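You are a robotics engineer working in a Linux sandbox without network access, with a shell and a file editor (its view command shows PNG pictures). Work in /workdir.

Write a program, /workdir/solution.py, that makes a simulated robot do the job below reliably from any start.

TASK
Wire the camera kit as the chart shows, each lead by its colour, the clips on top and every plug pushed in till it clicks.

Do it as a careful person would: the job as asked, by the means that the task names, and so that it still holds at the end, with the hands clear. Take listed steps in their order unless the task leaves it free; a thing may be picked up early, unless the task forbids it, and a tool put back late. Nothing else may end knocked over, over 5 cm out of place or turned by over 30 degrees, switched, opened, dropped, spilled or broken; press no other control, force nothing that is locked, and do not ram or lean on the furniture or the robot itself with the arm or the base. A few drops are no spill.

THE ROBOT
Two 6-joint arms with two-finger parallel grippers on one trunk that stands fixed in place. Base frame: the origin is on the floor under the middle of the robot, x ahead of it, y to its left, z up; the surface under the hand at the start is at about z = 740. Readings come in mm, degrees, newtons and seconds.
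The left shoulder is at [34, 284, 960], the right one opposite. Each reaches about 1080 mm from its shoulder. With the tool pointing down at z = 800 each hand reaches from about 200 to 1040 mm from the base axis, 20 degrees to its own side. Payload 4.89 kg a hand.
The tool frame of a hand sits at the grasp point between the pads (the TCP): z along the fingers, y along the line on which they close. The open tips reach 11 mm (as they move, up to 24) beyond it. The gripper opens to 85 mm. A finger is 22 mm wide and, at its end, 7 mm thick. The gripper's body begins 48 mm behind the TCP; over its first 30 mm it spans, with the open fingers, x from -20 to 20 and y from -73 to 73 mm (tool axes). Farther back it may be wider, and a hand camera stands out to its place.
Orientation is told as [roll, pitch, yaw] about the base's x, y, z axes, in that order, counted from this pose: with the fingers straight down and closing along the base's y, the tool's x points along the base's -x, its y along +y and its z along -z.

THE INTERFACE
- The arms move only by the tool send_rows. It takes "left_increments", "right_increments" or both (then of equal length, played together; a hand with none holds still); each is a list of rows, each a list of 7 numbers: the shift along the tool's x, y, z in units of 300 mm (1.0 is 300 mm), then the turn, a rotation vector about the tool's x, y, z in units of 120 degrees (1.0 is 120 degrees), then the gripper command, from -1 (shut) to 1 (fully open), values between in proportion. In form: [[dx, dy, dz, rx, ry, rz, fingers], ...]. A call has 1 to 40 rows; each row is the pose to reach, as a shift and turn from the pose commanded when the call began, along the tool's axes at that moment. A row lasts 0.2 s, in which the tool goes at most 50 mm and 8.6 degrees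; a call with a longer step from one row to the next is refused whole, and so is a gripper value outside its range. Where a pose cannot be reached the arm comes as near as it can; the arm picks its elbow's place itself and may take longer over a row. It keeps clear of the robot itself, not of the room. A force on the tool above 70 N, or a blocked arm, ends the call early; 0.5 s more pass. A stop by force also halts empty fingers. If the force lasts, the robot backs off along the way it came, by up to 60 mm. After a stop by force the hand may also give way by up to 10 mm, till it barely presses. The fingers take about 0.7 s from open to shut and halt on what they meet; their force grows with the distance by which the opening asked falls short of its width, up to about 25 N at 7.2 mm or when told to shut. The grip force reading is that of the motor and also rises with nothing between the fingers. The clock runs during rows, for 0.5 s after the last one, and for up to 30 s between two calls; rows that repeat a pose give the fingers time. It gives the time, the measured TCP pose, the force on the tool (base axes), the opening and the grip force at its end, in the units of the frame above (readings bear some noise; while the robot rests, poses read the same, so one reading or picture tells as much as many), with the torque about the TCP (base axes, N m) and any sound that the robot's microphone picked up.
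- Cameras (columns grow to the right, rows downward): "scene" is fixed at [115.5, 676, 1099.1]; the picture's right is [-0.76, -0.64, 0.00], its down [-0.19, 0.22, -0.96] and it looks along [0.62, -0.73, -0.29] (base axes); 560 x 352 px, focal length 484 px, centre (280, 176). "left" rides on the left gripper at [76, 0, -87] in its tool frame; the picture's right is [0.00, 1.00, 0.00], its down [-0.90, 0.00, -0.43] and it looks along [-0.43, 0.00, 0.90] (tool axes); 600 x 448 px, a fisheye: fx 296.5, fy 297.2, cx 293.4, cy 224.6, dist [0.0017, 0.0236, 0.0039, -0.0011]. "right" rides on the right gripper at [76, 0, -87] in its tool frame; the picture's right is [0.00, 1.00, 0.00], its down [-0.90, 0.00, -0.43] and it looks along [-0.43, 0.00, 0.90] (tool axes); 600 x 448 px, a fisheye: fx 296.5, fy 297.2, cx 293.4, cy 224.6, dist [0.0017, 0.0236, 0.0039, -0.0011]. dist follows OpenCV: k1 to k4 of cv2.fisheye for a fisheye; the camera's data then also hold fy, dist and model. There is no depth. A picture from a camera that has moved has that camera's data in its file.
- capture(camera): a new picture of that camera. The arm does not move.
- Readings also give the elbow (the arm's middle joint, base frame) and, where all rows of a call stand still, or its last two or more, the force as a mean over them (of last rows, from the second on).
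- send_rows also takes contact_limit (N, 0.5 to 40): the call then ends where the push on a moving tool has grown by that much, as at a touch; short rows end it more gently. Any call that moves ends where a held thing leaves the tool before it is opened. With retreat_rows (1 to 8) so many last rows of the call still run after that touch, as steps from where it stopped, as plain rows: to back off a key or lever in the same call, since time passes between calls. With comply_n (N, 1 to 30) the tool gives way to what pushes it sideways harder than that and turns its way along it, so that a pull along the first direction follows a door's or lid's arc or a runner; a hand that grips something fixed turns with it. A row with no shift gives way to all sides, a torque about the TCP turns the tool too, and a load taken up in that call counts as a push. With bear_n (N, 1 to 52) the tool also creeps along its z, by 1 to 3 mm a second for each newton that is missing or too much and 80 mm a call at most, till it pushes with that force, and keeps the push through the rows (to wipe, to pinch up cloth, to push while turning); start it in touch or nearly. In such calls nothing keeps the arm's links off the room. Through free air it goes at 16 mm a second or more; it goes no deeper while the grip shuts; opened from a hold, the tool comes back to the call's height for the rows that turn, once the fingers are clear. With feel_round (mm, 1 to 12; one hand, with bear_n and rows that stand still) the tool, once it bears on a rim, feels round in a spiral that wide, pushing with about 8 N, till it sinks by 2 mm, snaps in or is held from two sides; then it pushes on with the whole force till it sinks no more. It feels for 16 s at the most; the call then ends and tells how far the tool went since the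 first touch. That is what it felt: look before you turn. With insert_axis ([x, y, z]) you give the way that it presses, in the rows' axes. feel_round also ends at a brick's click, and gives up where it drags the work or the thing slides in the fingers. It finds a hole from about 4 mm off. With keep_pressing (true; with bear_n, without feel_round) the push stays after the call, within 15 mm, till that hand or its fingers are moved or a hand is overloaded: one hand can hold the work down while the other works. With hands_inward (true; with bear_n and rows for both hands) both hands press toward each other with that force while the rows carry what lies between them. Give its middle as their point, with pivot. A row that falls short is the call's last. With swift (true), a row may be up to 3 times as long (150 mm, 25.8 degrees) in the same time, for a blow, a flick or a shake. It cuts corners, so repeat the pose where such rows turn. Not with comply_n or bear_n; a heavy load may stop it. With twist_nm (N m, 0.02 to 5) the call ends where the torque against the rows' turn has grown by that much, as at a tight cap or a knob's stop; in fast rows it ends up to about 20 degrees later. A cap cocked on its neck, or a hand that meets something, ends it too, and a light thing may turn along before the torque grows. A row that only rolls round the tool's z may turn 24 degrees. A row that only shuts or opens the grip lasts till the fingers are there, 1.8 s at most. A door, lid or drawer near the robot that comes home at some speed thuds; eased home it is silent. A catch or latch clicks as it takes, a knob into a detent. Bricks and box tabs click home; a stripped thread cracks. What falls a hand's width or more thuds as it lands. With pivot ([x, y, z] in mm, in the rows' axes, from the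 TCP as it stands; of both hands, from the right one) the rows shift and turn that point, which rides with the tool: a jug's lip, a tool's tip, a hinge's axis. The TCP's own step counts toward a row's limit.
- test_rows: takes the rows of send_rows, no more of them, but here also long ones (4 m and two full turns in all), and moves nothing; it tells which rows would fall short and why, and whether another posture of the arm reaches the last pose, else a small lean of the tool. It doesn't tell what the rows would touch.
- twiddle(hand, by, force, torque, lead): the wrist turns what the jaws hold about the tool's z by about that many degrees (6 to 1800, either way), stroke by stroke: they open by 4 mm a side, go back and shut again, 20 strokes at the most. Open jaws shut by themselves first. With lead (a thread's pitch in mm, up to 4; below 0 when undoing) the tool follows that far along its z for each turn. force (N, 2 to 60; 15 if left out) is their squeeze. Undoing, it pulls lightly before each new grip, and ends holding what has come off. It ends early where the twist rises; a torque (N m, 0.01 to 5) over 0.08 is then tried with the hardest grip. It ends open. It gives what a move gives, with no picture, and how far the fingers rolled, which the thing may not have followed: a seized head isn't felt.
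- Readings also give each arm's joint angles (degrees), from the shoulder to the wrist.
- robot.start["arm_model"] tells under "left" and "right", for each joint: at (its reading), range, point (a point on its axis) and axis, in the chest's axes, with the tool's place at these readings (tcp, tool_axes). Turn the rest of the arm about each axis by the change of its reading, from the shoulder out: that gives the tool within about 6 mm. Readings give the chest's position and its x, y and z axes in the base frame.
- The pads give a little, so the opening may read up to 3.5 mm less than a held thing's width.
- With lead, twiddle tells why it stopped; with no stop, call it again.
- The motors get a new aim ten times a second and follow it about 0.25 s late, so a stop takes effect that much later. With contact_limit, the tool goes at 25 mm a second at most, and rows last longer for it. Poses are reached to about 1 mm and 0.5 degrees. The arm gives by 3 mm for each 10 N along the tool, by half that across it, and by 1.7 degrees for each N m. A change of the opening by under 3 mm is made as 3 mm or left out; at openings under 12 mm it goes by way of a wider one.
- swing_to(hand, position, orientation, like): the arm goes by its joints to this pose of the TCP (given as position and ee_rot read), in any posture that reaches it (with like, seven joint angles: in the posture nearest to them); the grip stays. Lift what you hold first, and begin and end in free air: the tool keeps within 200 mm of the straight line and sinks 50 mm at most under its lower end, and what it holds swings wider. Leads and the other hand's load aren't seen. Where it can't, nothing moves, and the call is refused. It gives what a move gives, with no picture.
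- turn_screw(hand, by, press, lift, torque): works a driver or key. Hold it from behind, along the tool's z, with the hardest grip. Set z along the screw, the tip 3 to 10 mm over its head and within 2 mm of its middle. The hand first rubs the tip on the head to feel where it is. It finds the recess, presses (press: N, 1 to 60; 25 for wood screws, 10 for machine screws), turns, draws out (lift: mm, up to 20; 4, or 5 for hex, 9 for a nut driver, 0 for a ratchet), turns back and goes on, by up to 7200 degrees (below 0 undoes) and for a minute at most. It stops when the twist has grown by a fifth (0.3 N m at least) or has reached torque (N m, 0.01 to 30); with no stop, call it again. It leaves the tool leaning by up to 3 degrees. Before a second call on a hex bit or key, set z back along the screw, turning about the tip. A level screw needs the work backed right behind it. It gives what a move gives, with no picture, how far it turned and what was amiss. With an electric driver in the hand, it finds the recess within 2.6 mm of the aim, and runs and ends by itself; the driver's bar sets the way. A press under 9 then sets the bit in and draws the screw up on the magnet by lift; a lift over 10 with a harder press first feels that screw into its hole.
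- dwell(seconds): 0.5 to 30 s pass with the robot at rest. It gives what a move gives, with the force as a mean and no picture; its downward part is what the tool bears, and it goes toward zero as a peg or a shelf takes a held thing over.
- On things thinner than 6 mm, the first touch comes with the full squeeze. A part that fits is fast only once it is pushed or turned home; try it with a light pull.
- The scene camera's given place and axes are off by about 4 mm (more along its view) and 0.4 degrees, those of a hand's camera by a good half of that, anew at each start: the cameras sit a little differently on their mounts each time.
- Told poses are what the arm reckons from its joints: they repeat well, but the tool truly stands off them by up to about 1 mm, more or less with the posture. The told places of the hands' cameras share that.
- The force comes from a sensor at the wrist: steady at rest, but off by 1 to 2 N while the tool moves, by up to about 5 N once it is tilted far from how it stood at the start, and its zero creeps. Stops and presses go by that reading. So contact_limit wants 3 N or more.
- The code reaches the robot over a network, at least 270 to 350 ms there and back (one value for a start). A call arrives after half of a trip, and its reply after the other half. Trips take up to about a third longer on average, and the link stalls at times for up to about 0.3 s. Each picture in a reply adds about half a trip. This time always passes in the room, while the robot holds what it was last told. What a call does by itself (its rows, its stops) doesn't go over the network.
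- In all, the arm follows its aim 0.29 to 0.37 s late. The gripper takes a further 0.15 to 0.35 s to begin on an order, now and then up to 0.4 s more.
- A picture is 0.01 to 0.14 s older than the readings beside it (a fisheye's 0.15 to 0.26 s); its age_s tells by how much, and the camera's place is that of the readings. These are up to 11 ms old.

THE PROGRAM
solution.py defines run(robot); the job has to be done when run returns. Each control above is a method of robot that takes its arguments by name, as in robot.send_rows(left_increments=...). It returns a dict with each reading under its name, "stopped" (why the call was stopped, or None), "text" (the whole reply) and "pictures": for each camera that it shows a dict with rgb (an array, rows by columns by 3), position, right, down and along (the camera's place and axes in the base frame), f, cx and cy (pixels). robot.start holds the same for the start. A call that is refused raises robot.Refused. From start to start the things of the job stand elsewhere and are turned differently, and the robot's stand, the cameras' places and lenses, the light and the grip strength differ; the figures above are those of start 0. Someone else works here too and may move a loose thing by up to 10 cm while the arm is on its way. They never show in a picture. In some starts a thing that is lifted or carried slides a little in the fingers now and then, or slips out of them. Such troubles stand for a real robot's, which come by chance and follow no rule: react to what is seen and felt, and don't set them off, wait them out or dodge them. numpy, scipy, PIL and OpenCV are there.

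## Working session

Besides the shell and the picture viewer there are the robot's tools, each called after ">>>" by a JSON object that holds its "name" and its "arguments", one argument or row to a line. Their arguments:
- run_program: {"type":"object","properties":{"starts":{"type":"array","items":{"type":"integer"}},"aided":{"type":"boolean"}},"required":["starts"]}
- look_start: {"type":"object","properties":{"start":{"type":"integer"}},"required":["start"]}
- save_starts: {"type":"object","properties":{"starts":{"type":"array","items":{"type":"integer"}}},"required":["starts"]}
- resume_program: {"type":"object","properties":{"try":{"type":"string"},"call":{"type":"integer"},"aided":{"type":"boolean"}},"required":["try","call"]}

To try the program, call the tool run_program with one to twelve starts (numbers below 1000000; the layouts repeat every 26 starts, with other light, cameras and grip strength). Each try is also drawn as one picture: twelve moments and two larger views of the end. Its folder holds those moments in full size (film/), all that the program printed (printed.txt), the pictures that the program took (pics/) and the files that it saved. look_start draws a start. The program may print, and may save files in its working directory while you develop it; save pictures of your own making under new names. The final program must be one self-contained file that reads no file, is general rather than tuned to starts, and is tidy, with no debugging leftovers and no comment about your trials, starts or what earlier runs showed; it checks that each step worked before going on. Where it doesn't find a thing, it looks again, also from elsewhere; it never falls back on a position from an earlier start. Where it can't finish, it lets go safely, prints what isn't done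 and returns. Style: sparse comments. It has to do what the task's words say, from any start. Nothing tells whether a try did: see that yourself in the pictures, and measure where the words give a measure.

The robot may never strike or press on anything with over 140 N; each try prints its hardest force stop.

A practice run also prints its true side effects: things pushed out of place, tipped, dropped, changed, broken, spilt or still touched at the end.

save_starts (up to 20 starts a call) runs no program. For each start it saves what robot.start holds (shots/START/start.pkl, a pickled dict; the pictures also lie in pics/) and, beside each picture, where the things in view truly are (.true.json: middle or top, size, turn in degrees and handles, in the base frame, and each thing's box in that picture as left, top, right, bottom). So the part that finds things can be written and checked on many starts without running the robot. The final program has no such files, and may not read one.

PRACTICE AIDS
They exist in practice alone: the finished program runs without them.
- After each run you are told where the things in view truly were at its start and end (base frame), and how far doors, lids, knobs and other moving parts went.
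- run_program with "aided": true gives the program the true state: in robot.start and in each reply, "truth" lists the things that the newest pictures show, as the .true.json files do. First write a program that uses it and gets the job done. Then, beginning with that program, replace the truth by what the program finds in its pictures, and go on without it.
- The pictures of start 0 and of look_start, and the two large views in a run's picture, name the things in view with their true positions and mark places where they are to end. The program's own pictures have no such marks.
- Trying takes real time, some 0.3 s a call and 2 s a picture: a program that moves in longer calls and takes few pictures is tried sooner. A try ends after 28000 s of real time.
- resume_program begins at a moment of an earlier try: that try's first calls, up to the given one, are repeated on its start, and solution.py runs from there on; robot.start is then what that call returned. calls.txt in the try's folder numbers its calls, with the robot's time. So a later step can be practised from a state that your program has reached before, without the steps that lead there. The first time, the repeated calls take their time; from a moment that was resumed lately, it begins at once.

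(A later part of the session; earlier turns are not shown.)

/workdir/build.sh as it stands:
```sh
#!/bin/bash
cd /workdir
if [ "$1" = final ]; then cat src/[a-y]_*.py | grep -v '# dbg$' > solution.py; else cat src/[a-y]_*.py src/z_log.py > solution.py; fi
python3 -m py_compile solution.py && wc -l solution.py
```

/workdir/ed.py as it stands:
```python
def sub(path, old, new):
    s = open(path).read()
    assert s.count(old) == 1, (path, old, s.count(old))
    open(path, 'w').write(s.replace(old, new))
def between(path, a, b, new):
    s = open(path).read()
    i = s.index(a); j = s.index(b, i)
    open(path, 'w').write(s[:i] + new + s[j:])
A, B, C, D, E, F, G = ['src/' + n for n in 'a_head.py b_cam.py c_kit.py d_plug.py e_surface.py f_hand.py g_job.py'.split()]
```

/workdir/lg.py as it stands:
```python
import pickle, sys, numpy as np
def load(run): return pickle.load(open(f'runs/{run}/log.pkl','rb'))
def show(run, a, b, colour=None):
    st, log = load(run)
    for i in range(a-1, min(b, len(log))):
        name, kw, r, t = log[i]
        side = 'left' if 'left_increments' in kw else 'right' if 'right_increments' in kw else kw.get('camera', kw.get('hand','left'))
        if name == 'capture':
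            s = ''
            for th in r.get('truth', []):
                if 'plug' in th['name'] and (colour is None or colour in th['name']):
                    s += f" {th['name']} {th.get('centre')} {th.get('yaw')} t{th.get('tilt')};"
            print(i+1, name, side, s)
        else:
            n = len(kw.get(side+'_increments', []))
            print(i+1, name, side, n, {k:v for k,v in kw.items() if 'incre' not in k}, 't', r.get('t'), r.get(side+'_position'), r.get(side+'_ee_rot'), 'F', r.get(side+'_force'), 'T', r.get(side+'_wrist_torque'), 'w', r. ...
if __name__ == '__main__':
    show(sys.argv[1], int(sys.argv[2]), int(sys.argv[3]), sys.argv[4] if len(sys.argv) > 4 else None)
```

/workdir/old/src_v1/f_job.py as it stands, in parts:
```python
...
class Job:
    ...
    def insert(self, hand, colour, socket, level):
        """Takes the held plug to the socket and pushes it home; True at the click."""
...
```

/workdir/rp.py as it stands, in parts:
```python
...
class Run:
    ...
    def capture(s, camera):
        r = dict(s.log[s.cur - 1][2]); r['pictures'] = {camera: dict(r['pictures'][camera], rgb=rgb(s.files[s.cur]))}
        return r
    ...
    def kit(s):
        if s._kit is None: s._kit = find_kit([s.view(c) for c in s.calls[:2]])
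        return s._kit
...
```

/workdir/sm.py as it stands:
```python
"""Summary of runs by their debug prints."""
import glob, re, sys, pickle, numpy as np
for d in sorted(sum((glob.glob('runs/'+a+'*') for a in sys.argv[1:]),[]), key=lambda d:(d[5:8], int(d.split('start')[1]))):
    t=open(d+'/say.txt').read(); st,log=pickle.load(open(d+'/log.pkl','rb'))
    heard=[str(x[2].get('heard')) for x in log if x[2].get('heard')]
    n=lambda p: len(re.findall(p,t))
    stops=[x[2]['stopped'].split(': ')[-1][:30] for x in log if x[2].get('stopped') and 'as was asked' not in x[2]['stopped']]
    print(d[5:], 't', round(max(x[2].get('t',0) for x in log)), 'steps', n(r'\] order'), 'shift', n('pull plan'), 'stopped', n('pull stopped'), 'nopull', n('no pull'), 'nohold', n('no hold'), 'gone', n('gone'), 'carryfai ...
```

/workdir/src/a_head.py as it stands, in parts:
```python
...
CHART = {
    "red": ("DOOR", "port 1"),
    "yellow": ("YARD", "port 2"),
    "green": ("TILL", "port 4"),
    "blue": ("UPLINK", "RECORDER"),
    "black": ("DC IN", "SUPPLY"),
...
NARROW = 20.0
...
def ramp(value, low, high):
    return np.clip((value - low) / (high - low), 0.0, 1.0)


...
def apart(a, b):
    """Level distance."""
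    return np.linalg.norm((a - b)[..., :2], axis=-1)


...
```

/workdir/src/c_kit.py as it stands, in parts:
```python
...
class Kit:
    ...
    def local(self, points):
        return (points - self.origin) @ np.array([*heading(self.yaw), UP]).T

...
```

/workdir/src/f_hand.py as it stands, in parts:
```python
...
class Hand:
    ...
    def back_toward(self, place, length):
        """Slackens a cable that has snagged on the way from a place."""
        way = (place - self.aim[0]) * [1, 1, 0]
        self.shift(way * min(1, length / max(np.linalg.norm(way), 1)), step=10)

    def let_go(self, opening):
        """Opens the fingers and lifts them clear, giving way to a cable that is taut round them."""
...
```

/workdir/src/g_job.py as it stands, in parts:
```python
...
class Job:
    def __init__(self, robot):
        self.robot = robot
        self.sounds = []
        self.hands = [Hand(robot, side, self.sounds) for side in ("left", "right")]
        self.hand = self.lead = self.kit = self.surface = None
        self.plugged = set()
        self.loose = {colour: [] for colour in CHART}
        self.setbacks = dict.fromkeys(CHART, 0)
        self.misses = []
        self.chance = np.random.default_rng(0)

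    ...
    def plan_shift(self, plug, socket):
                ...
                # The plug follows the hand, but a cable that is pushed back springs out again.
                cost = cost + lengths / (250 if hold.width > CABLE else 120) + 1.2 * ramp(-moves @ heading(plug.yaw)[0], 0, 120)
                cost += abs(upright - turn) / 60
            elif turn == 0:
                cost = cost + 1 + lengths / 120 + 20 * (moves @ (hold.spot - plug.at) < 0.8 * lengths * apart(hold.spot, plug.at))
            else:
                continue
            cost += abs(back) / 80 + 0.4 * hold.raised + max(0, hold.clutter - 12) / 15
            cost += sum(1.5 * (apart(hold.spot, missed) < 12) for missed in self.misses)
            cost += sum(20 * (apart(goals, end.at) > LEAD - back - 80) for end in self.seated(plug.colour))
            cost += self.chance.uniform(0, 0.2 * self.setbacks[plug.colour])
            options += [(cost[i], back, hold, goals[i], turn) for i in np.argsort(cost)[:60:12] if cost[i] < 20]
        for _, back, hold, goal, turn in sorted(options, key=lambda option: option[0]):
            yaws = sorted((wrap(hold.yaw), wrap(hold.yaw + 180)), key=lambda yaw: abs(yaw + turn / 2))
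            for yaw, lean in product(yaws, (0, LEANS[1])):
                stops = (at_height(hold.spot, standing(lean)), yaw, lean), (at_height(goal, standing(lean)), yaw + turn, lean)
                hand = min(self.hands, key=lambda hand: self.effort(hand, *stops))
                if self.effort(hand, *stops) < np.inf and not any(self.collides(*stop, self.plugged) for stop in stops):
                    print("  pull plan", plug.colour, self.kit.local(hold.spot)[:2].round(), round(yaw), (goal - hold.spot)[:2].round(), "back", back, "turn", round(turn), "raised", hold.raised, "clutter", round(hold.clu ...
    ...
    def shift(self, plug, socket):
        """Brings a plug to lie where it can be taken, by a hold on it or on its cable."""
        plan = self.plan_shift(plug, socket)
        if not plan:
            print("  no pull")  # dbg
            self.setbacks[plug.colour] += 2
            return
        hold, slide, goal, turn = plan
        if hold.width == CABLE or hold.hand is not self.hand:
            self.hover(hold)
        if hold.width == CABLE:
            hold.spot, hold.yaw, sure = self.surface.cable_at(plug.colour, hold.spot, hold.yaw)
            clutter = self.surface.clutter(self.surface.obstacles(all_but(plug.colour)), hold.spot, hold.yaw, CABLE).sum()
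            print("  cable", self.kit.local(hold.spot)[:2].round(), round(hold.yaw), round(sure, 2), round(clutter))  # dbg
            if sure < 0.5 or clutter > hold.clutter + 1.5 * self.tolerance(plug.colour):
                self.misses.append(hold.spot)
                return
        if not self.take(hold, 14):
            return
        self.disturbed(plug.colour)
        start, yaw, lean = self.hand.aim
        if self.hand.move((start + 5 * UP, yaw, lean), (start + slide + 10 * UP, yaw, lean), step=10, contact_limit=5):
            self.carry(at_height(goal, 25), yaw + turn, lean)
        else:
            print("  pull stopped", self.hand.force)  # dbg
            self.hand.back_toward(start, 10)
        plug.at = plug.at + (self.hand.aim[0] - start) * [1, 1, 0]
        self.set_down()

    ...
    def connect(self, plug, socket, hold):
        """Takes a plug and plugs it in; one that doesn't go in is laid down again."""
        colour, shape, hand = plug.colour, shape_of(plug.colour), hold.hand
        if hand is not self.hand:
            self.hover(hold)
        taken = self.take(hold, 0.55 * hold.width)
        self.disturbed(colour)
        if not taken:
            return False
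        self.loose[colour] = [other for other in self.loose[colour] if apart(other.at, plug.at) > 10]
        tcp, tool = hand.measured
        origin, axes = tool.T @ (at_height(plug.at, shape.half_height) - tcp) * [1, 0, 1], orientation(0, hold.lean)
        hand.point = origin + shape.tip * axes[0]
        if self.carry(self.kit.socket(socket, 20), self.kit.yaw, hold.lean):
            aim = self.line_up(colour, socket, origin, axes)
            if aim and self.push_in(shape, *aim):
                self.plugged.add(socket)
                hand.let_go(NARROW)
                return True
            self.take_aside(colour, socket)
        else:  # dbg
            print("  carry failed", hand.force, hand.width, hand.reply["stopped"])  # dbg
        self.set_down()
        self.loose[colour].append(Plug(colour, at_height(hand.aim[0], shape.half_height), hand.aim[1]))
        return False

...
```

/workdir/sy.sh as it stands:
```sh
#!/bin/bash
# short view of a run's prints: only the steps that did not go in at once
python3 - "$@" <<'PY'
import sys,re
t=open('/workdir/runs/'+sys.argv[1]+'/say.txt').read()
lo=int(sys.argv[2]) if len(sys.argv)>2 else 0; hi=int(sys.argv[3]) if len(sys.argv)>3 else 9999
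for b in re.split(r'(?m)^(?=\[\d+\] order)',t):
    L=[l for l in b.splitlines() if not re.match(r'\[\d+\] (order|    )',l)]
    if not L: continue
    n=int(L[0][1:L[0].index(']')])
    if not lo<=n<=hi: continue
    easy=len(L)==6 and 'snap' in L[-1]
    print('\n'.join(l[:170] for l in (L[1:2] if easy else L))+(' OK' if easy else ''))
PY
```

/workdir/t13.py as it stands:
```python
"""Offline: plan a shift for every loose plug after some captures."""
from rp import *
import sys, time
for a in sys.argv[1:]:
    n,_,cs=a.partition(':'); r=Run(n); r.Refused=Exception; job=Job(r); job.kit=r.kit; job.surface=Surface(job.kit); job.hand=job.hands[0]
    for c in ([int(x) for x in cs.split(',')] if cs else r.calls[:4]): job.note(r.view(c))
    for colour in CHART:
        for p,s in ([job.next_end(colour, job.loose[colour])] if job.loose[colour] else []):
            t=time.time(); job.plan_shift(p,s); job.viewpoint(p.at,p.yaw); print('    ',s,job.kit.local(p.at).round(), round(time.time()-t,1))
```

```bash
cd /workdir && cat > /tmp/e5.py <<'EOF'
import sys; sys.path.insert(0,'/workdir')
from ed import *
sub(G, '''        self.misses = []
''', '''        self.misses, self.snags = [], {colour: [] for colour in CHART}
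''')
sub(G, '''            cost += sum(1.5 * (apart(hold.spot, missed) < 12) for missed in self.misses)
''', '''            cost += sum(1.5 * (apart(hold.spot, missed) < 12) for missed in self.misses)
            cost += sum(2 * ramp(apart(hold.spot, snag), 40, 20) for snag in self.snags[plug.colour])
''')
sub(G, '''            self.hand.back_toward(start, 10)
''', '''            self.snags[plug.colour].append(start)
            self.hand.back_toward(start, 10)
''')
sub(G, '''                self.plugged.add(socket)
                hand.let_go(NARROW)
''', '''                self.plugged.add(socket)
                self.snags[colour].clear()
                hand.let_go(NARROW)
''')
EOF
python3 /tmp/e5.py; ./build.sh; python3 t13.py 021_start55 | head -20; cp -r src old/src_v6_022
```

```text
1467 solution.py
    DOOR [-131.   44.] 7 0.91 False upset 1.09
    port 1 [-144.  -97.] 7 0.88 False upset 0.78
  pull plan red [-144.  -97.] 7 [84. 84.] back 0 turn -7 raised False clutter 0 cost 0.56 290
     port 1 [-144.  -97.    6.] 0.2
    YARD [-178.  332.] -5 0.85 False upset 2.54
    port 2 [-192.  205.] -5 0.85 False upset 0.96
  pull plan yellow [-192.  205.] -5 [ 132. -234.] back 0 turn 5 raised False clutter 0 cost 1.08 320
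     port 2 [-192.  205.    6.] 0.2
    TILL [-128.  -32.] 22 0.87 False upset 0.0
    port 4 [ -70. -146.] 24 0.88 False upset 0.45
  pull plan green [-128.  -32.] 22 [ 66. 114.] back 0 turn -22 raised False clutter 0 cost 0.56 265
     TILL [-128.  -32.    6.] 0.2
    UPLINK [ -96. -182.] 7 0.87 True upset 0.0
    RECORDER [ -78. -313.] 8 0.85 False upset 0.06
  pull plan blue [ -78. -313.] 8 [18. 48.] back 0 turn -8 raised False clutter 0 cost 0.31 300
     RECORDER [ -78. -313.    6.] 0.2
    DC IN [-140. -236.] -13 0.81 False upset 0.0
    SUPPLY [-181. -355.] -18 0.77 False upset 0.0
  pull plan black [-140. -236.] -13 [30.  6.] back 0 turn 13 raised False clutter 0 cost 0.74 210
     DC IN [-140. -236.    6.] 0.2
```

>>> {"name": "run_program", "arguments": {
  "starts": [75,81,85,68,67,80,82,69,61,63,78,84],
  "aided": true
}}

```text
start 75: the program ran to its end; ended at 611 s after 271 calls; force stops 0; side effects: none; picture: runs/022_start75/film.png
truly, at the start (base frame, mm): red lead middle [653.0, 58.0, 744.0]; red plug middle [763.0, 148.0, 746.0], turned -78.0 degrees; red plug middle [793.0, 23.0, 746.0], turned -77.0 degrees; yellow lead middle [776.0, 495.0, 743.0]; yellow plug middle [919.0, 480.0, 746.0], turned -123.0 degrees; yellow plug middle [850.0, 372.0, 746.0], turned -123.0 degrees; green lead middle [674.0, 40.0, 743.0]; green plug middle [826.0, 75.0, 746.0], turned -101.0 degrees; green plug middle [772.0, -48.0, 746.0], turned -95.0 degrees; blue lead middle [550.0, -60.0, 745.0]; blue plug middle [674.0, 14.0, 748.0], turned -84.0 degrees; blue plug middle [681.0, -119.0, 746.0], turned -88.0 degrees; black lead middle [575.0, -260.0, 743.0]; black plug middle [683.0, -169.0, 746.0], turned -77.0 degrees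; black plug middle [713.0, -293.0, 746.0], turned -77.0 degrees
truly, at the end (base frame, mm): red lead middle [759.0, 243.0, 751.0]; red plug middle [868.0, 390.0, 766.0], turned -90.0 degrees; red plug middle [868.0, 95.0, 766.0], turned -91.0 degrees; yellow lead middle [748.0, 173.0, 751.0]; yellow plug middle [868.0, 285.0, 766.0], turned -90.0 degrees; yellow plug middle [868.0, 66.0, 766.0], turned -90.0 degrees; green lead middle [746.0, 74.0, 752.0]; green plug middle [868.0, 180.0, 766.0], turned -90.0 degrees; green plug middle [869.0, 8.0, 766.0], turned -90.0 degrees; blue lead middle [743.0, -74.0, 751.0]; blue plug middle [868.0, -23.0, 766.0], turned -90.0 degrees; blue plug middle [868.0, -155.0, 766.0], turned -90.0 degrees; black lead middle [757.0, -200.0, 752.0]; black plug middle [867.0, -58.0, 766.0], turned -90.0 degrees; black plug middle [867.0, -342.0, 766.0], turned -90.0 degrees
real 1067 in calls 978 pictures 61 147

start 81: the program ran to its end; ended at 594 s after 264 calls; force stops 0; side effects: none; picture: runs/022_start81/film.png
truly, at the start (base frame, mm): red lead middle [572.0, 109.0, 744.0]; red plug middle [705.0, 190.0, 746.0], turned -81.0 degrees; red plug middle [694.0, 49.0, 746.0], turned -84.0 degrees; yellow lead middle [528.0, 427.0, 743.0]; yellow plug middle [662.0, 476.0, 746.0], turned -97.0 degrees; yellow plug middle [648.0, 349.0, 746.0], turned -97.0 degrees; green lead middle [621.0, 6.0, 744.0]; green plug middle [710.0, 116.0, 746.0], turned -69.0 degrees; green plug middle [765.0, 2.0, 746.0], turned -66.0 degrees; blue lead middle [622.0, -119.0, 743.0]; blue plug middle [740.0, -37.0, 747.0], turned -83.0 degrees; blue plug middle [758.0, -168.0, 746.0], turned -83.0 degrees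; black lead middle [553.0, -111.0, 745.0]; black plug middle [694.0, -92.0, 747.0], turned -104.0 degrees; black plug middle [653.0, -210.0, 746.0], turned -109.0 degrees
truly, at the end (base frame, mm): red lead middle [709.0, 293.0, 751.0]; red plug middle [819.0, 440.0, 766.0], turned -90.0 degrees; red plug middle [818.0, 145.0, 766.0], turned -91.0 degrees; yellow lead middle [697.0, 223.0, 753.0]; yellow plug middle [819.0, 335.0, 766.0], turned -90.0 degrees; yellow plug middle [819.0, 116.0, 766.0], turned -90.0 degrees; green lead middle [693.0, 125.0, 750.0]; green plug middle [819.0, 230.0, 766.0], turned -90.0 degrees; green plug middle [811.0, 57.0, 764.0], turned -89.0 degrees; blue lead middle [693.0, -28.0, 751.0]; blue plug middle [818.0, 27.0, 766.0], turned -90.0 degrees; blue plug middle [819.0, -105.0, 766.0], turned -90.0 degrees; black lead middle [707.0, -150.0, 752.0]; black plug middle [817.0, -8.0, 766.0], turned -90.0 degrees; black plug middle [817.0, -292.0, 766.0], turned -90.0 degrees
real 1076 in calls 992 pictures 52 135

start 85: the program ran to its end; ended at 471 s after 187 calls; force stops 0; side effects: none; picture: runs/022_start85/film.png
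truly, at the start (base frame, mm): red lead middle [703.0, 214.0, 743.0]; red plug middle [842.0, 247.0, 746.0], turned -103.0 degrees; red plug middle [813.0, 122.0, 746.0], turned -103.0 degrees; yellow lead middle [662.0, 532.0, 743.0]; yellow plug middle [799.0, 575.0, 746.0], turned -99.0 degrees; yellow plug middle [779.0, 449.0, 746.0], turned -99.0 degrees; green lead middle [718.0, 116.0, 744.0]; green plug middle [840.0, 191.0, 746.0], turned -85.0 degrees; green plug middle [851.0, 64.0, 746.0], turned -85.0 degrees; blue lead middle [608.0, -52.0, 743.0]; blue plug middle [733.0, 18.0, 746.0], turned -87.0 degrees; blue plug middle [740.0, -110.0, 746.0], turned -87.0 degrees; black lead middle [595.0, -99.0, 744.0]; black plug middle [733.0, -65.0, 746.0], turned -101.0 degrees; black plug middle [707.0, -170.0, 746.0], turned -96.0 degrees
truly, at the end (base frame, mm): red lead middle [762.0, 323.0, 757.0]; red plug middle [868.0, 489.0, 766.0], turned -85.0 degrees; red plug middle [868.0, 195.0, 766.0], turned -91.0 degrees; yellow lead middle [749.0, 291.0, 755.0]; yellow plug middle [869.0, 385.0, 766.0], turned -90.0 degrees; yellow plug middle [869.0, 166.0, 766.0], turned -90.0 degrees; green lead middle [743.0, 198.0, 751.0]; green plug middle [869.0, 280.0, 766.0], turned -90.0 degrees; green plug middle [868.0, 108.0, 766.0], turned -90.0 degrees; blue lead middle [742.0, 17.0, 751.0]; blue plug middle [869.0, 77.0, 766.0], turned -90.0 degrees; blue plug middle [869.0, -55.0, 766.0], turned -90.0 degrees; black lead middle [757.0, -100.0, 752.0]; black plug middle [867.0, 42.0, 766.0], turned -90.0 degrees; black plug middle [867.0, -242.0, 766.0], turned -91.0 degrees
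real 853 in calls 795 pictures 37 97

start 68: the program ran to its end; ended at 545 s after 237 calls; force stops 0; side effects: none; picture: runs/022_start68/film.png
truly, at the start (base frame, mm): red lead middle [541.0, 53.0, 743.0]; red plug middle [683.0, 50.0, 746.0], turned -117.0 degrees; red plug middle [626.0, -63.0, 746.0], turned -117.0 degrees; yellow lead middle [617.0, 212.0, 743.0]; yellow plug middle [727.0, 304.0, 746.0], turned -76.0 degrees; yellow plug middle [757.0, 179.0, 746.0], turned -76.0 degrees; green lead middle [610.0, 32.0, 744.0]; green plug middle [740.0, 60.0, 746.0], turned -112.0 degrees; green plug middle [720.0, -80.0, 746.0], turned -111.0 degrees; blue lead middle [650.0, -189.0, 743.0]; blue plug middle [793.0, -202.0, 746.0], turned -122.0 degrees; blue plug middle [726.0, -311.0, 746.0], turned -122.0 degrees; black lead middle [573.0, -478.0, 743.0]; black plug middle [666.0, -372.0, 746.0], turned -68.0 degrees; black plug middle [714.0, -491.0, 746.0], turned -68.0 degrees
truly, at the end (base frame, mm): red lead middle [709.0, 127.0, 753.0]; red plug middle [816.0, 288.0, 766.0], turned -83.0 degrees; red plug middle [818.0, -5.0, 766.0], turned -91.0 degrees; yellow lead middle [697.0, 72.0, 752.0]; yellow plug middle [819.0, 185.0, 766.0], turned -90.0 degrees; yellow plug middle [819.0, -34.0, 766.0], turned -90.0 degrees; green lead middle [710.0, 44.0, 751.0]; green plug middle [817.0, 81.0, 766.0], turned -94.0 degrees; green plug middle [817.0, -91.0, 766.0], turned -94.0 degrees; blue lead middle [692.0, -185.0, 750.0]; blue plug middle [819.0, -123.0, 766.0], turned -90.0 degrees; blue plug middle [819.0, -255.0, 766.0], turned -90.0 degrees; black lead middle [707.0, -300.0, 752.0]; black plug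 middle [817.0, -158.0, 766.0], turned -90.0 degrees; black plug middle [817.0, -442.0, 766.0], turned -90.0 degrees
real 961 in calls 889 pictures 49 118

start 67: the program ran to its end; ended at 560 s after 238 calls; force stops 0; side effects: none; picture: runs/022_start67/film.png
truly, at the start (base frame, mm): red lead middle [534.0, 100.0, 744.0]; red plug middle [624.0, 220.0, 747.0], turned -57.0 degrees; red plug middle [668.0, 105.0, 747.0], turned -60.0 degrees; yellow lead middle [577.0, 261.0, 743.0]; yellow plug middle [662.0, 367.0, 746.0], turned -70.0 degrees; yellow plug middle [728.0, 254.0, 746.0], turned -66.0 degrees; green lead middle [598.0, 110.0, 745.0]; green plug middle [742.0, 132.0, 746.0], turned -102.0 degrees; green plug middle [701.0, 18.0, 747.0], turned -106.0 degrees; blue lead middle [654.0, 66.0, 743.0]; blue plug middle [798.0, 61.0, 746.0], turned -119.0 degrees; blue plug middle [734.0, -51.0, 746.0], turned -114.0 degrees; black lead middle [708.0, -314.0, 743.0]; black plug middle [825.0, -234.0, 746.0], turned -83.0 degrees; black plug middle [841.0, -361.0, 746.0], turned -83.0 degrees
truly, at the end (base frame, mm): red lead middle [709.0, 290.0, 755.0]; red plug middle [818.0, 440.0, 766.0], turned -90.0 degrees; red plug middle [819.0, 145.0, 766.0], turned -90.0 degrees; yellow lead middle [697.0, 227.0, 751.0]; yellow plug middle [819.0, 335.0, 766.0], turned -90.0 degrees; yellow plug middle [818.0, 116.0, 766.0], turned -90.0 degrees; green lead middle [696.0, 174.0, 754.0]; green plug middle [816.0, 231.0, 766.0], turned -93.0 degrees; green plug middle [817.0, 59.0, 766.0], turned -95.0 degrees; blue lead middle [692.0, -43.0, 750.0]; blue plug middle [819.0, 27.0, 766.0], turned -90.0 degrees; blue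 plug middle [819.0, -105.0, 766.0], turned -90.0 degrees; black lead middle [707.0, -148.0, 752.0]; black plug middle [817.0, -8.0, 766.0], turned -90.0 degrees; black plug middle [817.0, -292.0, 766.0], turned -90.0 degrees
real 1032 in calls 957 pictures 48 120

start 80: the program ran to its end; ended at 622 s after 274 calls; force stops 0; side effects: none; picture: runs/022_start80/film.png
truly, at the start (base frame, mm): red lead middle [528.0, 233.0, 744.0]; red plug middle [671.0, 234.0, 746.0], turned -116.0 degrees; red plug middle [615.0, 119.0, 747.0], turned -116.0 degrees; yellow lead middle [582.0, 363.0, 743.0]; yellow plug middle [714.0, 419.0, 746.0], turned -94.0 degrees; yellow plug middle [705.0, 291.0, 746.0], turned -94.0 degrees; green lead middle [595.0, 157.0, 743.0]; green plug middle [737.0, 176.0, 746.0], turned -109.0 degrees; green plug middle [696.0, 55.0, 746.0], turned -109.0 degrees; blue lead middle [479.0, -130.0, 743.0]; blue plug middle [547.0, -4.0, 746.0], turned -55.0 degrees; blue plug middle [620.0, -109.0, 746.0], turned -56.0 degrees; black lead middle [462.0, -235.0, 744.0]; black plug middle [591.0, -177.0, 747.0], turned -90.0 degrees; black plug middle [586.0, -306.0, 746.0], turned -96.0 degrees
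truly, at the end (base frame, mm): red lead middle [660.0, 235.0, 755.0]; red plug middle [768.0, 390.0, 766.0], turned -89.0 degrees; red plug middle [768.0, 95.0, 766.0], turned -91.0 degrees; yellow lead middle [652.0, 196.0, 754.0]; yellow plug middle [769.0, 285.0, 766.0], turned -90.0 degrees; yellow plug middle [768.0, 66.0, 766.0], turned -90.0 degrees; green lead middle [643.0, 97.0, 751.0]; green plug middle [768.0, 180.0, 766.0], turned -90.0 degrees; green plug middle [768.0, 8.0, 766.0], turned -90.0 degrees; blue lead middle [642.0, -86.0, 751.0]; blue plug middle [768.0, -23.0, 766.0], turned -90.0 degrees; blue plug middle [769.0, -155.0, 766.0], turned -90.0 degrees; black lead middle [657.0, -200.0, 752.0]; black plug middle [767.0, -58.0, 766.0], turned -90.0 degrees; black plug middle [767.0, -342.0, 766.0], turned -90.0 degrees
real 1074 in calls 984 pictures 58 143

start 82: the program ran to its end; ended at 462 s after 200 calls; force stops 0; side effects: none; picture: runs/022_start82/film.png
truly, at the start (base frame, mm): red lead middle [668.0, 51.0, 744.0]; red plug middle [789.0, 128.0, 746.0], turned -84.0 degrees; red plug middle [802.0, 0.0, 746.0], turned -84.0 degrees; yellow lead middle [570.0, 165.0, 743.0]; yellow plug middle [673.0, 265.0, 746.0], turned -72.0 degrees; yellow plug middle [712.0, 143.0, 746.0], turned -72.0 degrees; green lead middle [579.0, -55.0, 743.0]; green plug middle [689.0, 36.0, 746.0], turned -77.0 degrees; green plug middle [718.0, -89.0, 746.0], turned -77.0 degrees; blue lead middle [656.0, -184.0, 743.0]; blue plug middle [792.0, -141.0, 746.0], turned -99.0 degrees; blue plug middle [772.0, -268.0, 746.0], turned -99.0 degrees; black lead middle [542.0, -213.0, 744.0]; black plug middle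 [684.0, -219.0, 746.0], turned -119.0 degrees; black plug middle [621.0, -330.0, 746.0], turned -119.0 degrees
truly, at the end (base frame, mm): red lead middle [719.0, 169.0, 754.0]; red plug middle [818.0, 340.0, 766.0], turned -89.0 degrees; red plug middle [818.0, 45.0, 766.0], turned -91.0 degrees; yellow lead middle [697.0, 132.0, 753.0]; yellow plug middle [819.0, 235.0, 766.0], turned -90.0 degrees; yellow plug middle [819.0, 16.0, 766.0], turned -90.0 degrees; green lead middle [693.0, 41.0, 751.0]; green plug middle [819.0, 130.0, 766.0], turned -90.0 degrees; green plug middle [819.0, -42.0, 766.0], turned -90.0 degrees; blue lead middle [694.0, -160.0, 751.0]; blue plug middle [818.0, -73.0, 766.0], turned -90.0 degrees; blue plug middle [819.0, -205.0, 766.0], turned -90.0 degrees; black lead middle [714.0, -229.0, 755.0]; black plug middle [817.0, -108.0, 766.0], turned -91.0 degrees; black plug middle [817.0, -392.0, 766.0], turned -91.0 degrees
real 845 in calls 774 pictures 40 103

start 69: the program ran to its end; ended at 505 s after 229 calls; force stops 0; side effects: none; picture: runs/022_start69/film.png
truly, at the start (base frame, mm): red lead middle [584.0, 157.0, 743.0]; red plug middle [727.0, 169.0, 746.0], turned -112.0 degrees; red plug middle [680.0, 50.0, 746.0], turned -112.0 degrees; yellow lead middle [643.0, 325.0, 743.0]; yellow plug middle [748.0, 422.0, 746.0], turned -74.0 degrees; yellow plug middle [784.0, 300.0, 746.0], turned -74.0 degrees; green lead middle [656.0, 115.0, 743.0]; green plug middle [799.0, 135.0, 746.0], turned -110.0 degrees; green plug middle [756.0, 15.0, 746.0], turned -110.0 degrees; blue lead middle [572.0, -155.0, 743.0]; blue plug middle [700.0, -82.0, 746.0], turned -88.0 degrees; blue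 plug middle [699.0, -223.0, 751.0], turned -89.0 degrees; black lead middle [635.0, -262.0, 744.0]; black plug middle [775.0, -271.0, 746.0], turned -120.0 degrees; black plug middle [712.0, -382.0, 746.0], turned -121.0 degrees
truly, at the end (base frame, mm): red lead middle [712.0, 229.0, 753.0]; red plug middle [819.0, 390.0, 766.0], turned -90.0 degrees; red plug middle [819.0, 95.0, 766.0], turned -90.0 degrees; yellow lead middle [700.0, 194.0, 751.0]; yellow plug middle [819.0, 285.0, 766.0], turned -90.0 degrees; yellow plug middle [819.0, 66.0, 766.0], turned -90.0 degrees; green lead middle [694.0, 102.0, 751.0]; green plug middle [818.0, 180.0, 766.0], turned -90.0 degrees; green plug middle [818.0, 8.0, 766.0], turned -91.0 degrees; blue lead middle [692.0, -83.0, 751.0]; blue plug middle [818.0, -23.0, 766.0], turned -90.0 degrees; blue plug middle [819.0, -155.0, 766.0], turned -90.0 degrees; black lead middle [707.0, -201.0, 752.0]; black plug middle [817.0, -58.0, 766.0], turned -89.0 degrees; black plug middle [817.0, -342.0, 766.0], turned -90.0 degrees
real 951 in calls 879 pictures 47 131

start 61: the program ran to its end; ended at 492 s after 191 calls; force stops 0; side effects: none; picture: runs/022_start61/film.png
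truly, at the start (base frame, mm): red lead middle [684.0, 348.0, 743.0]; red plug middle [827.0, 349.0, 746.0], turned -116.0 degrees; red plug middle [772.0, 234.0, 746.0], turned -116.0 degrees; yellow lead middle [708.0, 288.0, 748.0]; yellow plug middle [789.0, 405.0, 747.0], turned -62.0 degrees; yellow plug middle [848.0, 292.0, 746.0], turned -62.0 degrees; green lead middle [692.0, -52.0, 744.0]; green plug middle [783.0, 60.0, 746.0], turned -65.0 degrees; green plug middle [834.0, -58.0, 746.0], turned -67.0 degrees; blue lead middle [604.0, -27.0, 744.0]; blue plug middle [684.0, 91.0, 746.0], turned -62.0 degrees; blue plug middle [748.0, -21.0, 746.0], turned -61.0 degrees; black lead middle [682.0, -189.0, 744.0]; black plug middle [822.0, -169.0, 746.0], turned -108.0 degrees; black plug middle [782.0, -291.0, 746.0], turned -109.0 degrees
truly, at the end (base frame, mm): red lead middle [759.0, 341.0, 753.0]; red plug middle [869.0, 490.0, 766.0], turned -90.0 degrees; red plug middle [868.0, 195.0, 766.0], turned -90.0 degrees; yellow lead middle [749.0, 280.0, 752.0]; yellow plug middle [869.0, 385.0, 766.0], turned -90.0 degrees; yellow plug middle [868.0, 166.0, 766.0], turned -90.0 degrees; green lead middle [760.0, 152.0, 754.0]; green plug middle [869.0, 280.0, 766.0], turned -90.0 degrees; green plug middle [868.0, 108.0, 766.0], turned -90.0 degrees; blue lead middle [741.0, 7.0, 754.0]; blue plug middle [869.0, 77.0, 766.0], turned -90.0 degrees; blue plug middle [868.0, -55.0, 766.0], turned -90.0 degrees; black lead middle [771.0, -70.0, 753.0]; black plug middle [867.0, 42.0, 766.0], turned -90.0 degrees; black plug middle [867.0, -242.0, 766.0], turned -91.0 degrees
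real 901 in calls 841 pictures 38 99

start 63: the program ran to its end; ended at 458 s after 183 calls; force stops 0; side effects: none; picture: runs/022_start63/film.png
truly, at the start (base frame, mm): red lead middle [682.0, 71.0, 744.0]; red plug middle [773.0, 115.0, 746.0], turned -70.0 degrees; red plug middle [816.0, -5.0, 746.0], turned -70.0 degrees; yellow lead middle [562.0, 208.0, 743.0]; yellow plug middle [694.0, 262.0, 746.0], turned -94.0 degrees; yellow plug middle [685.0, 135.0, 746.0], turned -94.0 degrees; green lead middle [673.0, -168.0, 744.0]; green plug middle [770.0, -66.0, 746.0], turned -69.0 degrees; green plug middle [818.0, -184.0, 746.0], turned -70.0 degrees; blue lead middle [556.0, -123.0, 743.0]; blue plug middle [682.0, -56.0, 746.0], turned -88.0 degrees; blue plug middle [685.0, -183.0, 746.0], turned -88.0 degrees; black lead middle [609.0, -363.0, 743.0]; black plug middle [694.0, -258.0, 746.0], turned -69.0 degrees; black plug middle [750.0, -355.0, 746.0], turned -61.0 degrees
truly, at the end (base frame, mm): red lead middle [773.0, 217.0, 750.0]; red plug middle [869.0, 340.0, 766.0], turned -90.0 degrees; red plug middle [868.0, 45.0, 766.0], turned -91.0 degrees; yellow lead middle [747.0, 127.0, 751.0]; yellow plug middle [869.0, 235.0, 766.0], turned -90.0 degrees; yellow plug middle [869.0, 16.0, 766.0], turned -90.0 degrees; green lead middle [743.0, 48.0, 752.0]; green plug middle [868.0, 130.0, 766.0], turned -90.0 degrees; green plug middle [869.0, -42.0, 766.0], turned -90.0 degrees; blue lead middle [741.0, -143.0, 752.0]; blue plug middle [868.0, -73.0, 766.0], turned -90.0 degrees; blue plug middle [869.0, -205.0, 766.0], turned -90.0 degrees; black lead middle [757.0, -251.0, 750.0]; black plug middle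 [867.0, -108.0, 766.0], turned -90.0 degrees; black plug middle [867.0, -392.0, 766.0], turned -90.0 degrees
real 850 in calls 789 pictures 36 101

start 78: the program ran to its end; ended at 1001 s after 436 calls; force stops 0; side effects: ck red lead b is still touched; picture: runs/022_start78/film.png
truly, at the start (base frame, mm): red lead middle [562.0, 169.0, 743.0]; red plug middle [701.0, 219.0, 747.0], turned -95.0 degrees; red plug middle [674.0, 71.0, 746.0], turned -104.0 degrees; yellow lead middle [586.0, 266.0, 744.0]; yellow plug middle [670.0, 380.0, 746.0], turned -63.0 degrees; yellow plug middle [731.0, 268.0, 746.0], turned -63.0 degrees; green lead middle [664.0, -15.0, 743.0]; green plug middle [775.0, 74.0, 746.0], turned -78.0 degrees; green plug middle [803.0, -51.0, 746.0], turned -78.0 degrees; blue lead middle [523.0, -109.0, 743.0]; blue plug middle [641.0, -40.0, 747.0], turned -89.0 degrees; blue plug middle [660.0, -162.0, 746.0], turned -86.0 degrees; black lead middle [651.0, -342.0, 743.0]; black plug middle [791.0, -365.0, 746.0], turned -126.0 degrees; black plug middle [716.0, -468.0, 746.0], turned -126.0 degrees
truly, at the end (base frame, mm): red lead middle [671.0, 208.0, 750.0]; red plug middle [728.0, 109.0, 748.0], turned 147.0 degrees; red plug middle [750.0, 341.0, 747.0], turned 115.0 degrees; yellow lead middle [700.0, 143.0, 752.0]; yellow plug middle [817.0, 234.0, 766.0], turned -86.0 degrees; yellow plug middle [818.0, 17.0, 766.0], turned -93.0 degrees; green lead middle [700.0, 80.0, 753.0]; green plug middle [818.0, 130.0, 766.0], turned -90.0 degrees; green plug middle [817.0, -41.0, 766.0], turned -93.0 degrees; blue lead middle [692.0, -135.0, 750.0]; blue plug middle [819.0, -73.0, 766.0],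 turned -90.0 degrees; blue plug middle [819.0, -205.0, 766.0], turned -90.0 degrees; black lead middle [707.0, -248.0, 753.0]; black plug middle [817.0, -108.0, 766.0], turned -90.0 degrees; black plug middle [817.0, -392.0, 766.0], turned -90.0 degrees
not done: debug cap
real 1814 in calls 1709 pictures 87 208

start 84: the program ran to its end; ended at 473 s after 199 calls; force stops 0; side effects: none; picture: runs/022_start84/film.png
truly, at the start (base frame, mm): red lead middle [604.0, 158.0, 744.0]; red plug middle [721.0, 236.0, 746.0], turned -80.0 degrees; red plug middle [743.0, 111.0, 746.0], turned -86.0 degrees; yellow lead middle [570.0, 520.0, 743.0]; yellow plug middle [714.0, 517.0, 746.0], turned -118.0 degrees; yellow plug middle [654.0, 404.0, 746.0], turned -118.0 degrees; green lead middle [582.0, 58.0, 744.0]; green plug middle [727.0, 68.0, 747.0], turned -115.0 degrees; green plug middle [672.0, -52.0, 746.0], turned -109.0 degrees; blue lead middle [531.0, -72.0, 744.0]; blue plug middle [635.0, 41.0, 747.0], turned -67.0 degrees; blue plug middle [669.0, -103.0, 746.0], turned -75.0 degrees; black lead middle [566.0, -243.0, 743.0]; black plug middle [674.0, -151.0, 746.0], turned -76.0 degrees; black plug middle [704.0, -276.0, 746.0], turned -76.0 degrees
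truly, at the end (base frame, mm): red lead middle [660.0, 338.0, 753.0]; red plug middle [768.0, 490.0, 766.0], turned -90.0 degrees; red plug middle [769.0, 195.0, 766.0], turned -90.0 degrees; yellow lead middle [654.0, 304.0, 750.0]; yellow plug middle [769.0, 385.0, 766.0], turned -90.0 degrees; yellow plug middle [768.0, 167.0, 765.0], turned -92.0 degrees; green lead middle [644.0, 184.0, 751.0]; green plug middle [768.0, 280.0, 766.0], turned -90.0 degrees; green plug middle [769.0, 108.0, 766.0], turned -90.0 degrees; blue lead middle [641.0, 15.0, 751.0]; blue plug middle [768.0, 77.0, 766.0], turned -90.0 degrees; blue plug middle [768.0, -55.0, 766.0], turned -90.0 degrees; black lead middle [657.0, -100.0, 752.0]; black plug middle [767.0, 42.0, 766.0], turned -90.0 degrees; black plug middle [767.0, -242.0, 766.0], turned -90.0 degrees
real 891 in calls 828 pictures 40 104
```

```bash
cd /workdir && python3 sm.py 022; ./sy.sh 022_start81; ls runs/022_start81 runs/022_start81/film
```

```text
022_start61 t 492 steps 10 shift 0 stopped 0 nopull 0 nohold 0 gone 0 carryfail 0 looks 10 first 10 retry 0 tilt 0 press 0 heard {'snap': 10}  
022_start63 t 458 steps 10 shift 0 stopped 0 nopull 0 nohold 0 gone 0 carryfail 0 looks 10 first 10 retry 0 tilt 0 press 0 heard {'snap': 10}  
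022_start67 t 560 steps 13 shift 3 stopped 0 nopull 0 nohold 1 gone 0 carryfail 0 looks 10 first 10 retry 1 tilt 1 press 0 heard {'snap': 10, 'thud': 1}  
022_start68 t 545 steps 15 shift 2 stopped 1 nopull 2 nohold 0 gone 0 carryfail 1 looks 10 first 10 retry 0 tilt 0 press 0 heard {'snap': 10}  
022_start69 t 505 steps 13 shift 3 stopped 0 nopull 0 nohold 1 gone 0 carryfail 0 looks 12 first 10 retry 0 tilt 0 press 0 heard {'snap': 10}  
022_start75 t 611 steps 17 shift 4 stopped 0 nopull 3 nohold 1 gone 0 carryfail 0 looks 10 first 10 retry 0 tilt 0 press 0 heard {'snap': 10}  
022_start78 t 1001 steps 28 shift 10 stopped 0 nopull 0 nohold 6 gone 0 carryfail 0 looks 15 first 8 retry 0 tilt 1 press 0 heard {'snap': 8, 'thud': 1}  NOT DONE
022_start80 t 622 steps 19 shift 6 stopped 0 nopull 3 nohold 1 gone 0 carryfail 0 looks 10 first 10 retry 0 tilt 0 press 0 heard {'snap': 10}  
022_start81 t 594 steps 15 shift 5 stopped 4 nopull 0 nohold 0 gone 0 carryfail 0 looks 10 first 10 retry 0 tilt 0 press 0 heard {'snap': 10}  
022_start82 t 462 steps 11 shift 1 stopped 0 nopull 0 nohold 0 gone 0 carryfail 0 looks 10 first 10 retry 0 tilt 0 press 0 heard {'snap': 10}  
022_start84 t 473 steps 11 shift 1 stopped 0 nopull 0 nohold 0 gone 0 carryfail 0 looks 10 first 10 retry 0 tilt 0 press 0 heard {'snap': 10}  
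022_start85 t 471 steps 10 shift 0 stopped 0 nopull 0 nohold 0 gone 0 carryfail 0 looks 10 first 10 retry 0 tilt 1 press 0 heard {'snap': 10}  
[11]   close port 1 [-140.9  -96.8] 7 0.9 [0. 0.] ('left', 0, False, -5.0) OK
[28]   close DOOR [-129.5   48.8] -8 0.89 [0. 0.] ('left', 0, False, -5.0) OK
[45]   close TILL [-124.9  -30.8] 21 0.89 [0. 0.] ('left', 0, False, -5.0) OK
[62]   close port 4 [ -67.2 -147.8] 23 0.89 [0. 0.] ('left', 0, False, -5.0) OK
[80]   close DC IN [-138.  -229.3] -30 0.93 [0. 0.] ('right', 0, False, -5.0) OK
[96]   close SUPPLY [-176.2 -355. ] -46 0.95 [0. 0.] ('right', 0, False, -5.0) OK
[112]   close RECORDER [ -74.6 -309.3] -16 0.89 [0. 0.] ('right', 0, False, -5.0) OK
[129] blue 0 [([-52.0, -98.0], -15, 0.89)]
[131]   close UPLINK [-53.4 -98.1] -15 0.89 [  0. 139.] None
[131]   pull plan blue [-107.  -85.] -13 [-32. -38.] back 55 turn 14 raised False clutter 25 cost 2.5 126
[133]   cable [-107.  -85.] -13 0.99 25
[137]   take -0.5 3.2
[138]   pull stopped [2.2 1.  0.2]
[145] blue 1 [([-58.0, -97.0], -13, 0.85)]
[147]   close UPLINK [-54.8 -98.2] -15 0.88 [  0. 144.] None
[147]   pull plan blue [-108.  -85.] -14 [-20. -38.] back 55 turn 14 raised False clutter 7 cost 3.72 126
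[149]   cable [-108.  -85.] -14 0.99 7
[153]   take -0.2 3.6
[154]   pull stopped [3.7 0.8 0.7]
[161] blue 2 [([-61.0, -98.0], -15, 0.82)]
[163]   close UPLINK [-55.2 -99.8] -16 0.88 [  0. 156.] None
[163]   pull plan blue [-108.  -85.] -15 [-38. -39.] back 55 turn 16 raised False clutter 9 cost 5.92 126
[165]   cable [-108.  -85.] -15 0.99 9
[169]   take -0.4 3.2
[170]   pull stopped [3.2 0.2 0.2]
[177] blue 3 [([-60.0, -98.0], -15, 0.86)]
[179]   close UPLINK [-56.2 -99.4] -17 0.88 [  0. 158.] None
[179]   pull plan blue [-109.  -85.] -16 [-38. -39.] back 55 turn 16 raised False clutter 7 cost 7.75 126
[181]   cable [-109.  -85.] -16 0.99 7
[185]   take -0.3 3.6
[186]   pull stopped [3.1 0.2 0.7]
[193] blue 4 [([-60.0, -99.0], -16, 0.85)]
[195]   close UPLINK [-57.4 -99.6] -17 0.88 [  0. 161.] None
[195]   pull plan blue [-197.  -85.] 32 [-12.  -6.] back 110.0 turn 0 raised False clutter 35 cost 8.48 126
[197]   cable [-196.  -85.] 32 0.98 17
[201]   take -0.3 3.6
[211]   close UPLINK [-70.7 -98.7] -17 0.9 [  0. 159.] ('right', 6, True, -5.0) OK
[228]   close port 2 [-188.2  203.8] -8 0.86 [7. 0.] ('left', 0, False, -5.0) OK
[243] yellow 0 [([-165.0, 299.0], 73, 0.86)]
[245]   close YARD [-163.4  297.6] 71 0.86 [0. 0.] ('left', 0, False, -5.0)
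[249]   take -0.4 14.0
[251]   nose moved [-1.6 -0.1  0.3] dip 0.8 match 0.76 socket [-2.8  0.5  0. ] 1.0 yellow True 14.0
[253]   in 0 1.1 5.5 [-6.5  2.2 -1.4] []
[254]   home 0 [14.4  0.  -0.5] [-20.9   2.8   2.1] ['snap']
[264] real 1076 in calls 992 pictures 52 135
runs/022_start81:
calls.txt
film
film.png
log.pkl
pics
printed.txt
say.txt
solution.py

runs/022_start81/film:
00_0s.png
01_30s.png
02_56s.png
03_100s.png
04_134s.png
05_170s.png
06_203s.png
07_255s.png
08_322s.png
09_400s.png
10_471s.png
11_594s.png
```

View /workdir/runs/022_start81/film.png

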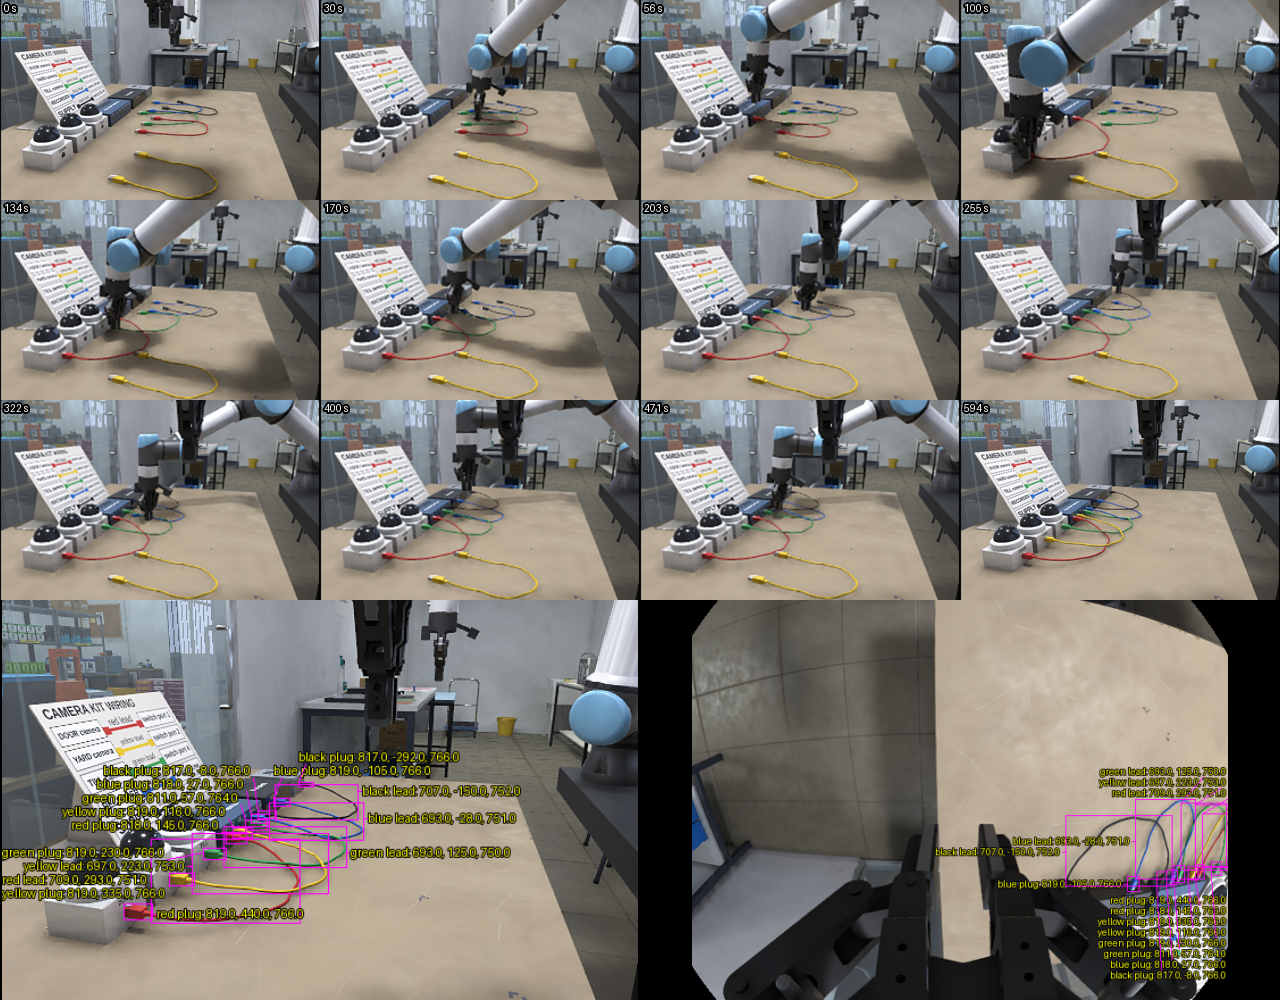

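```bash
cd /workdir && cat > t23.py <<'EOF'
"""Where a colour's plugs truly were at each capture."""
from rp import *
import sys
r=Run(sys.argv[1]); col=sys.argv[2]; last=None
for i,x in enumerate(r.log):
    tr=[t for t in x[2].get('truth',[]) or [] if col+' plug' in t.get('name','')] if x[0]=='capture' else []
    s=[(r.kit.local(np.array(t['middle'],float)).round().tolist(), t.get('turn')) for t in tr]
    if s and s!=last: print(i+1,s); last=s
EOF
python3 t23.py 022_start81 green; python3 lg.py 022_start81 134 142; python3 rp.py 022_start81:129,131,133,211
```

```text
134 send_rows right 4 {} t 319.3 [722.9, 58.5, 784.6] [-0.1, 0.0, -12.7] F [0.9, 0.7, 0.2] T [-0.1, 0.1, 0.01] w 12.8 None | None
135 send_rows right 7 {'contact_limit': 5} t 321.7 [722.7, 58.3, 763.8] [-0.1, 0.0, -12.7] F [1.3, 0.2, 1.2] T [-0.05, 0.2, 0.0] w 12.8 None | stopped in row 7 (right hand): the force on the tool changed by as much as was asked; the commanded pose now lies on the row's line, as far along as the tool got
136 send_rows right 1 {} t 322.9 [722.5, 58.3, 764.8] [-0.1, 0.0, -13.2] F [0.9, 0.5, 0.3] T [-0.09, 0.12, 0.0] w 12.8 None | None
137 send_rows right 1 {} t 324.5 [722.7, 58.3, 764.9] [-0.1, 0.0, -13.2] F [1.5, 0.6, 0.2] T [-0.08, 0.13, 0.0] w 3.2 None | None
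138 send_rows right 6 {'contact_limit': 5} t 326.3 [719.9, 59.9, 770.9] [-0.1, 0.0, -13.2] F [2.2, 1.0, 0.2] T [-0.15, 0.12, 0.01] w 3.2 None | stopped in row 3 (right hand): the force on the tool changed by as much as was asked; the commanded pose now lies on the row's line, as far along as the tool got
139 send_rows right 1 {} t 327.5 [721.5, 58.2, 769.8] [0.5, -0.1, -13.2] F [-1.5, 0.9, 0.2] T [-0.13, 0.17, -0.02] w 3.2 None | None
140 send_rows right 2 {'contact_limit': 4} t 328.9 [722.0, 58.0, 764.2] [0.4, -0.1, -13.2] F [0.1, 0.9, -0.1] T [-0.13, 0.1, 0.01] w 3.2 None | None
141 send_rows right 1 {} t 330.5 [721.9, 58.0, 764.3] [0.4, -0.1, -13.2] F [0.8, 0.7, 0.2] T [-0.12, 0.1, 0.0] w 24.4 None | None
142 send_rows right 2 {} t 331.9 [722.0, 57.9, 799.5] [0.0, -0.3, -13.2] F [0.9, 0.2, -0.3] T [-0.03, 0.11, -0.02] w 24.4 None | NoneTraceback (most recent call last):
  File "/workdir/t23.py", line 7, in <module>
    s=[(r.kit.local(np.array(t['middle'],float)).round().tolist(), t.get('turn')) for t in tr]
                             ~^^^^^^^^^^
KeyError: 'middle'
```

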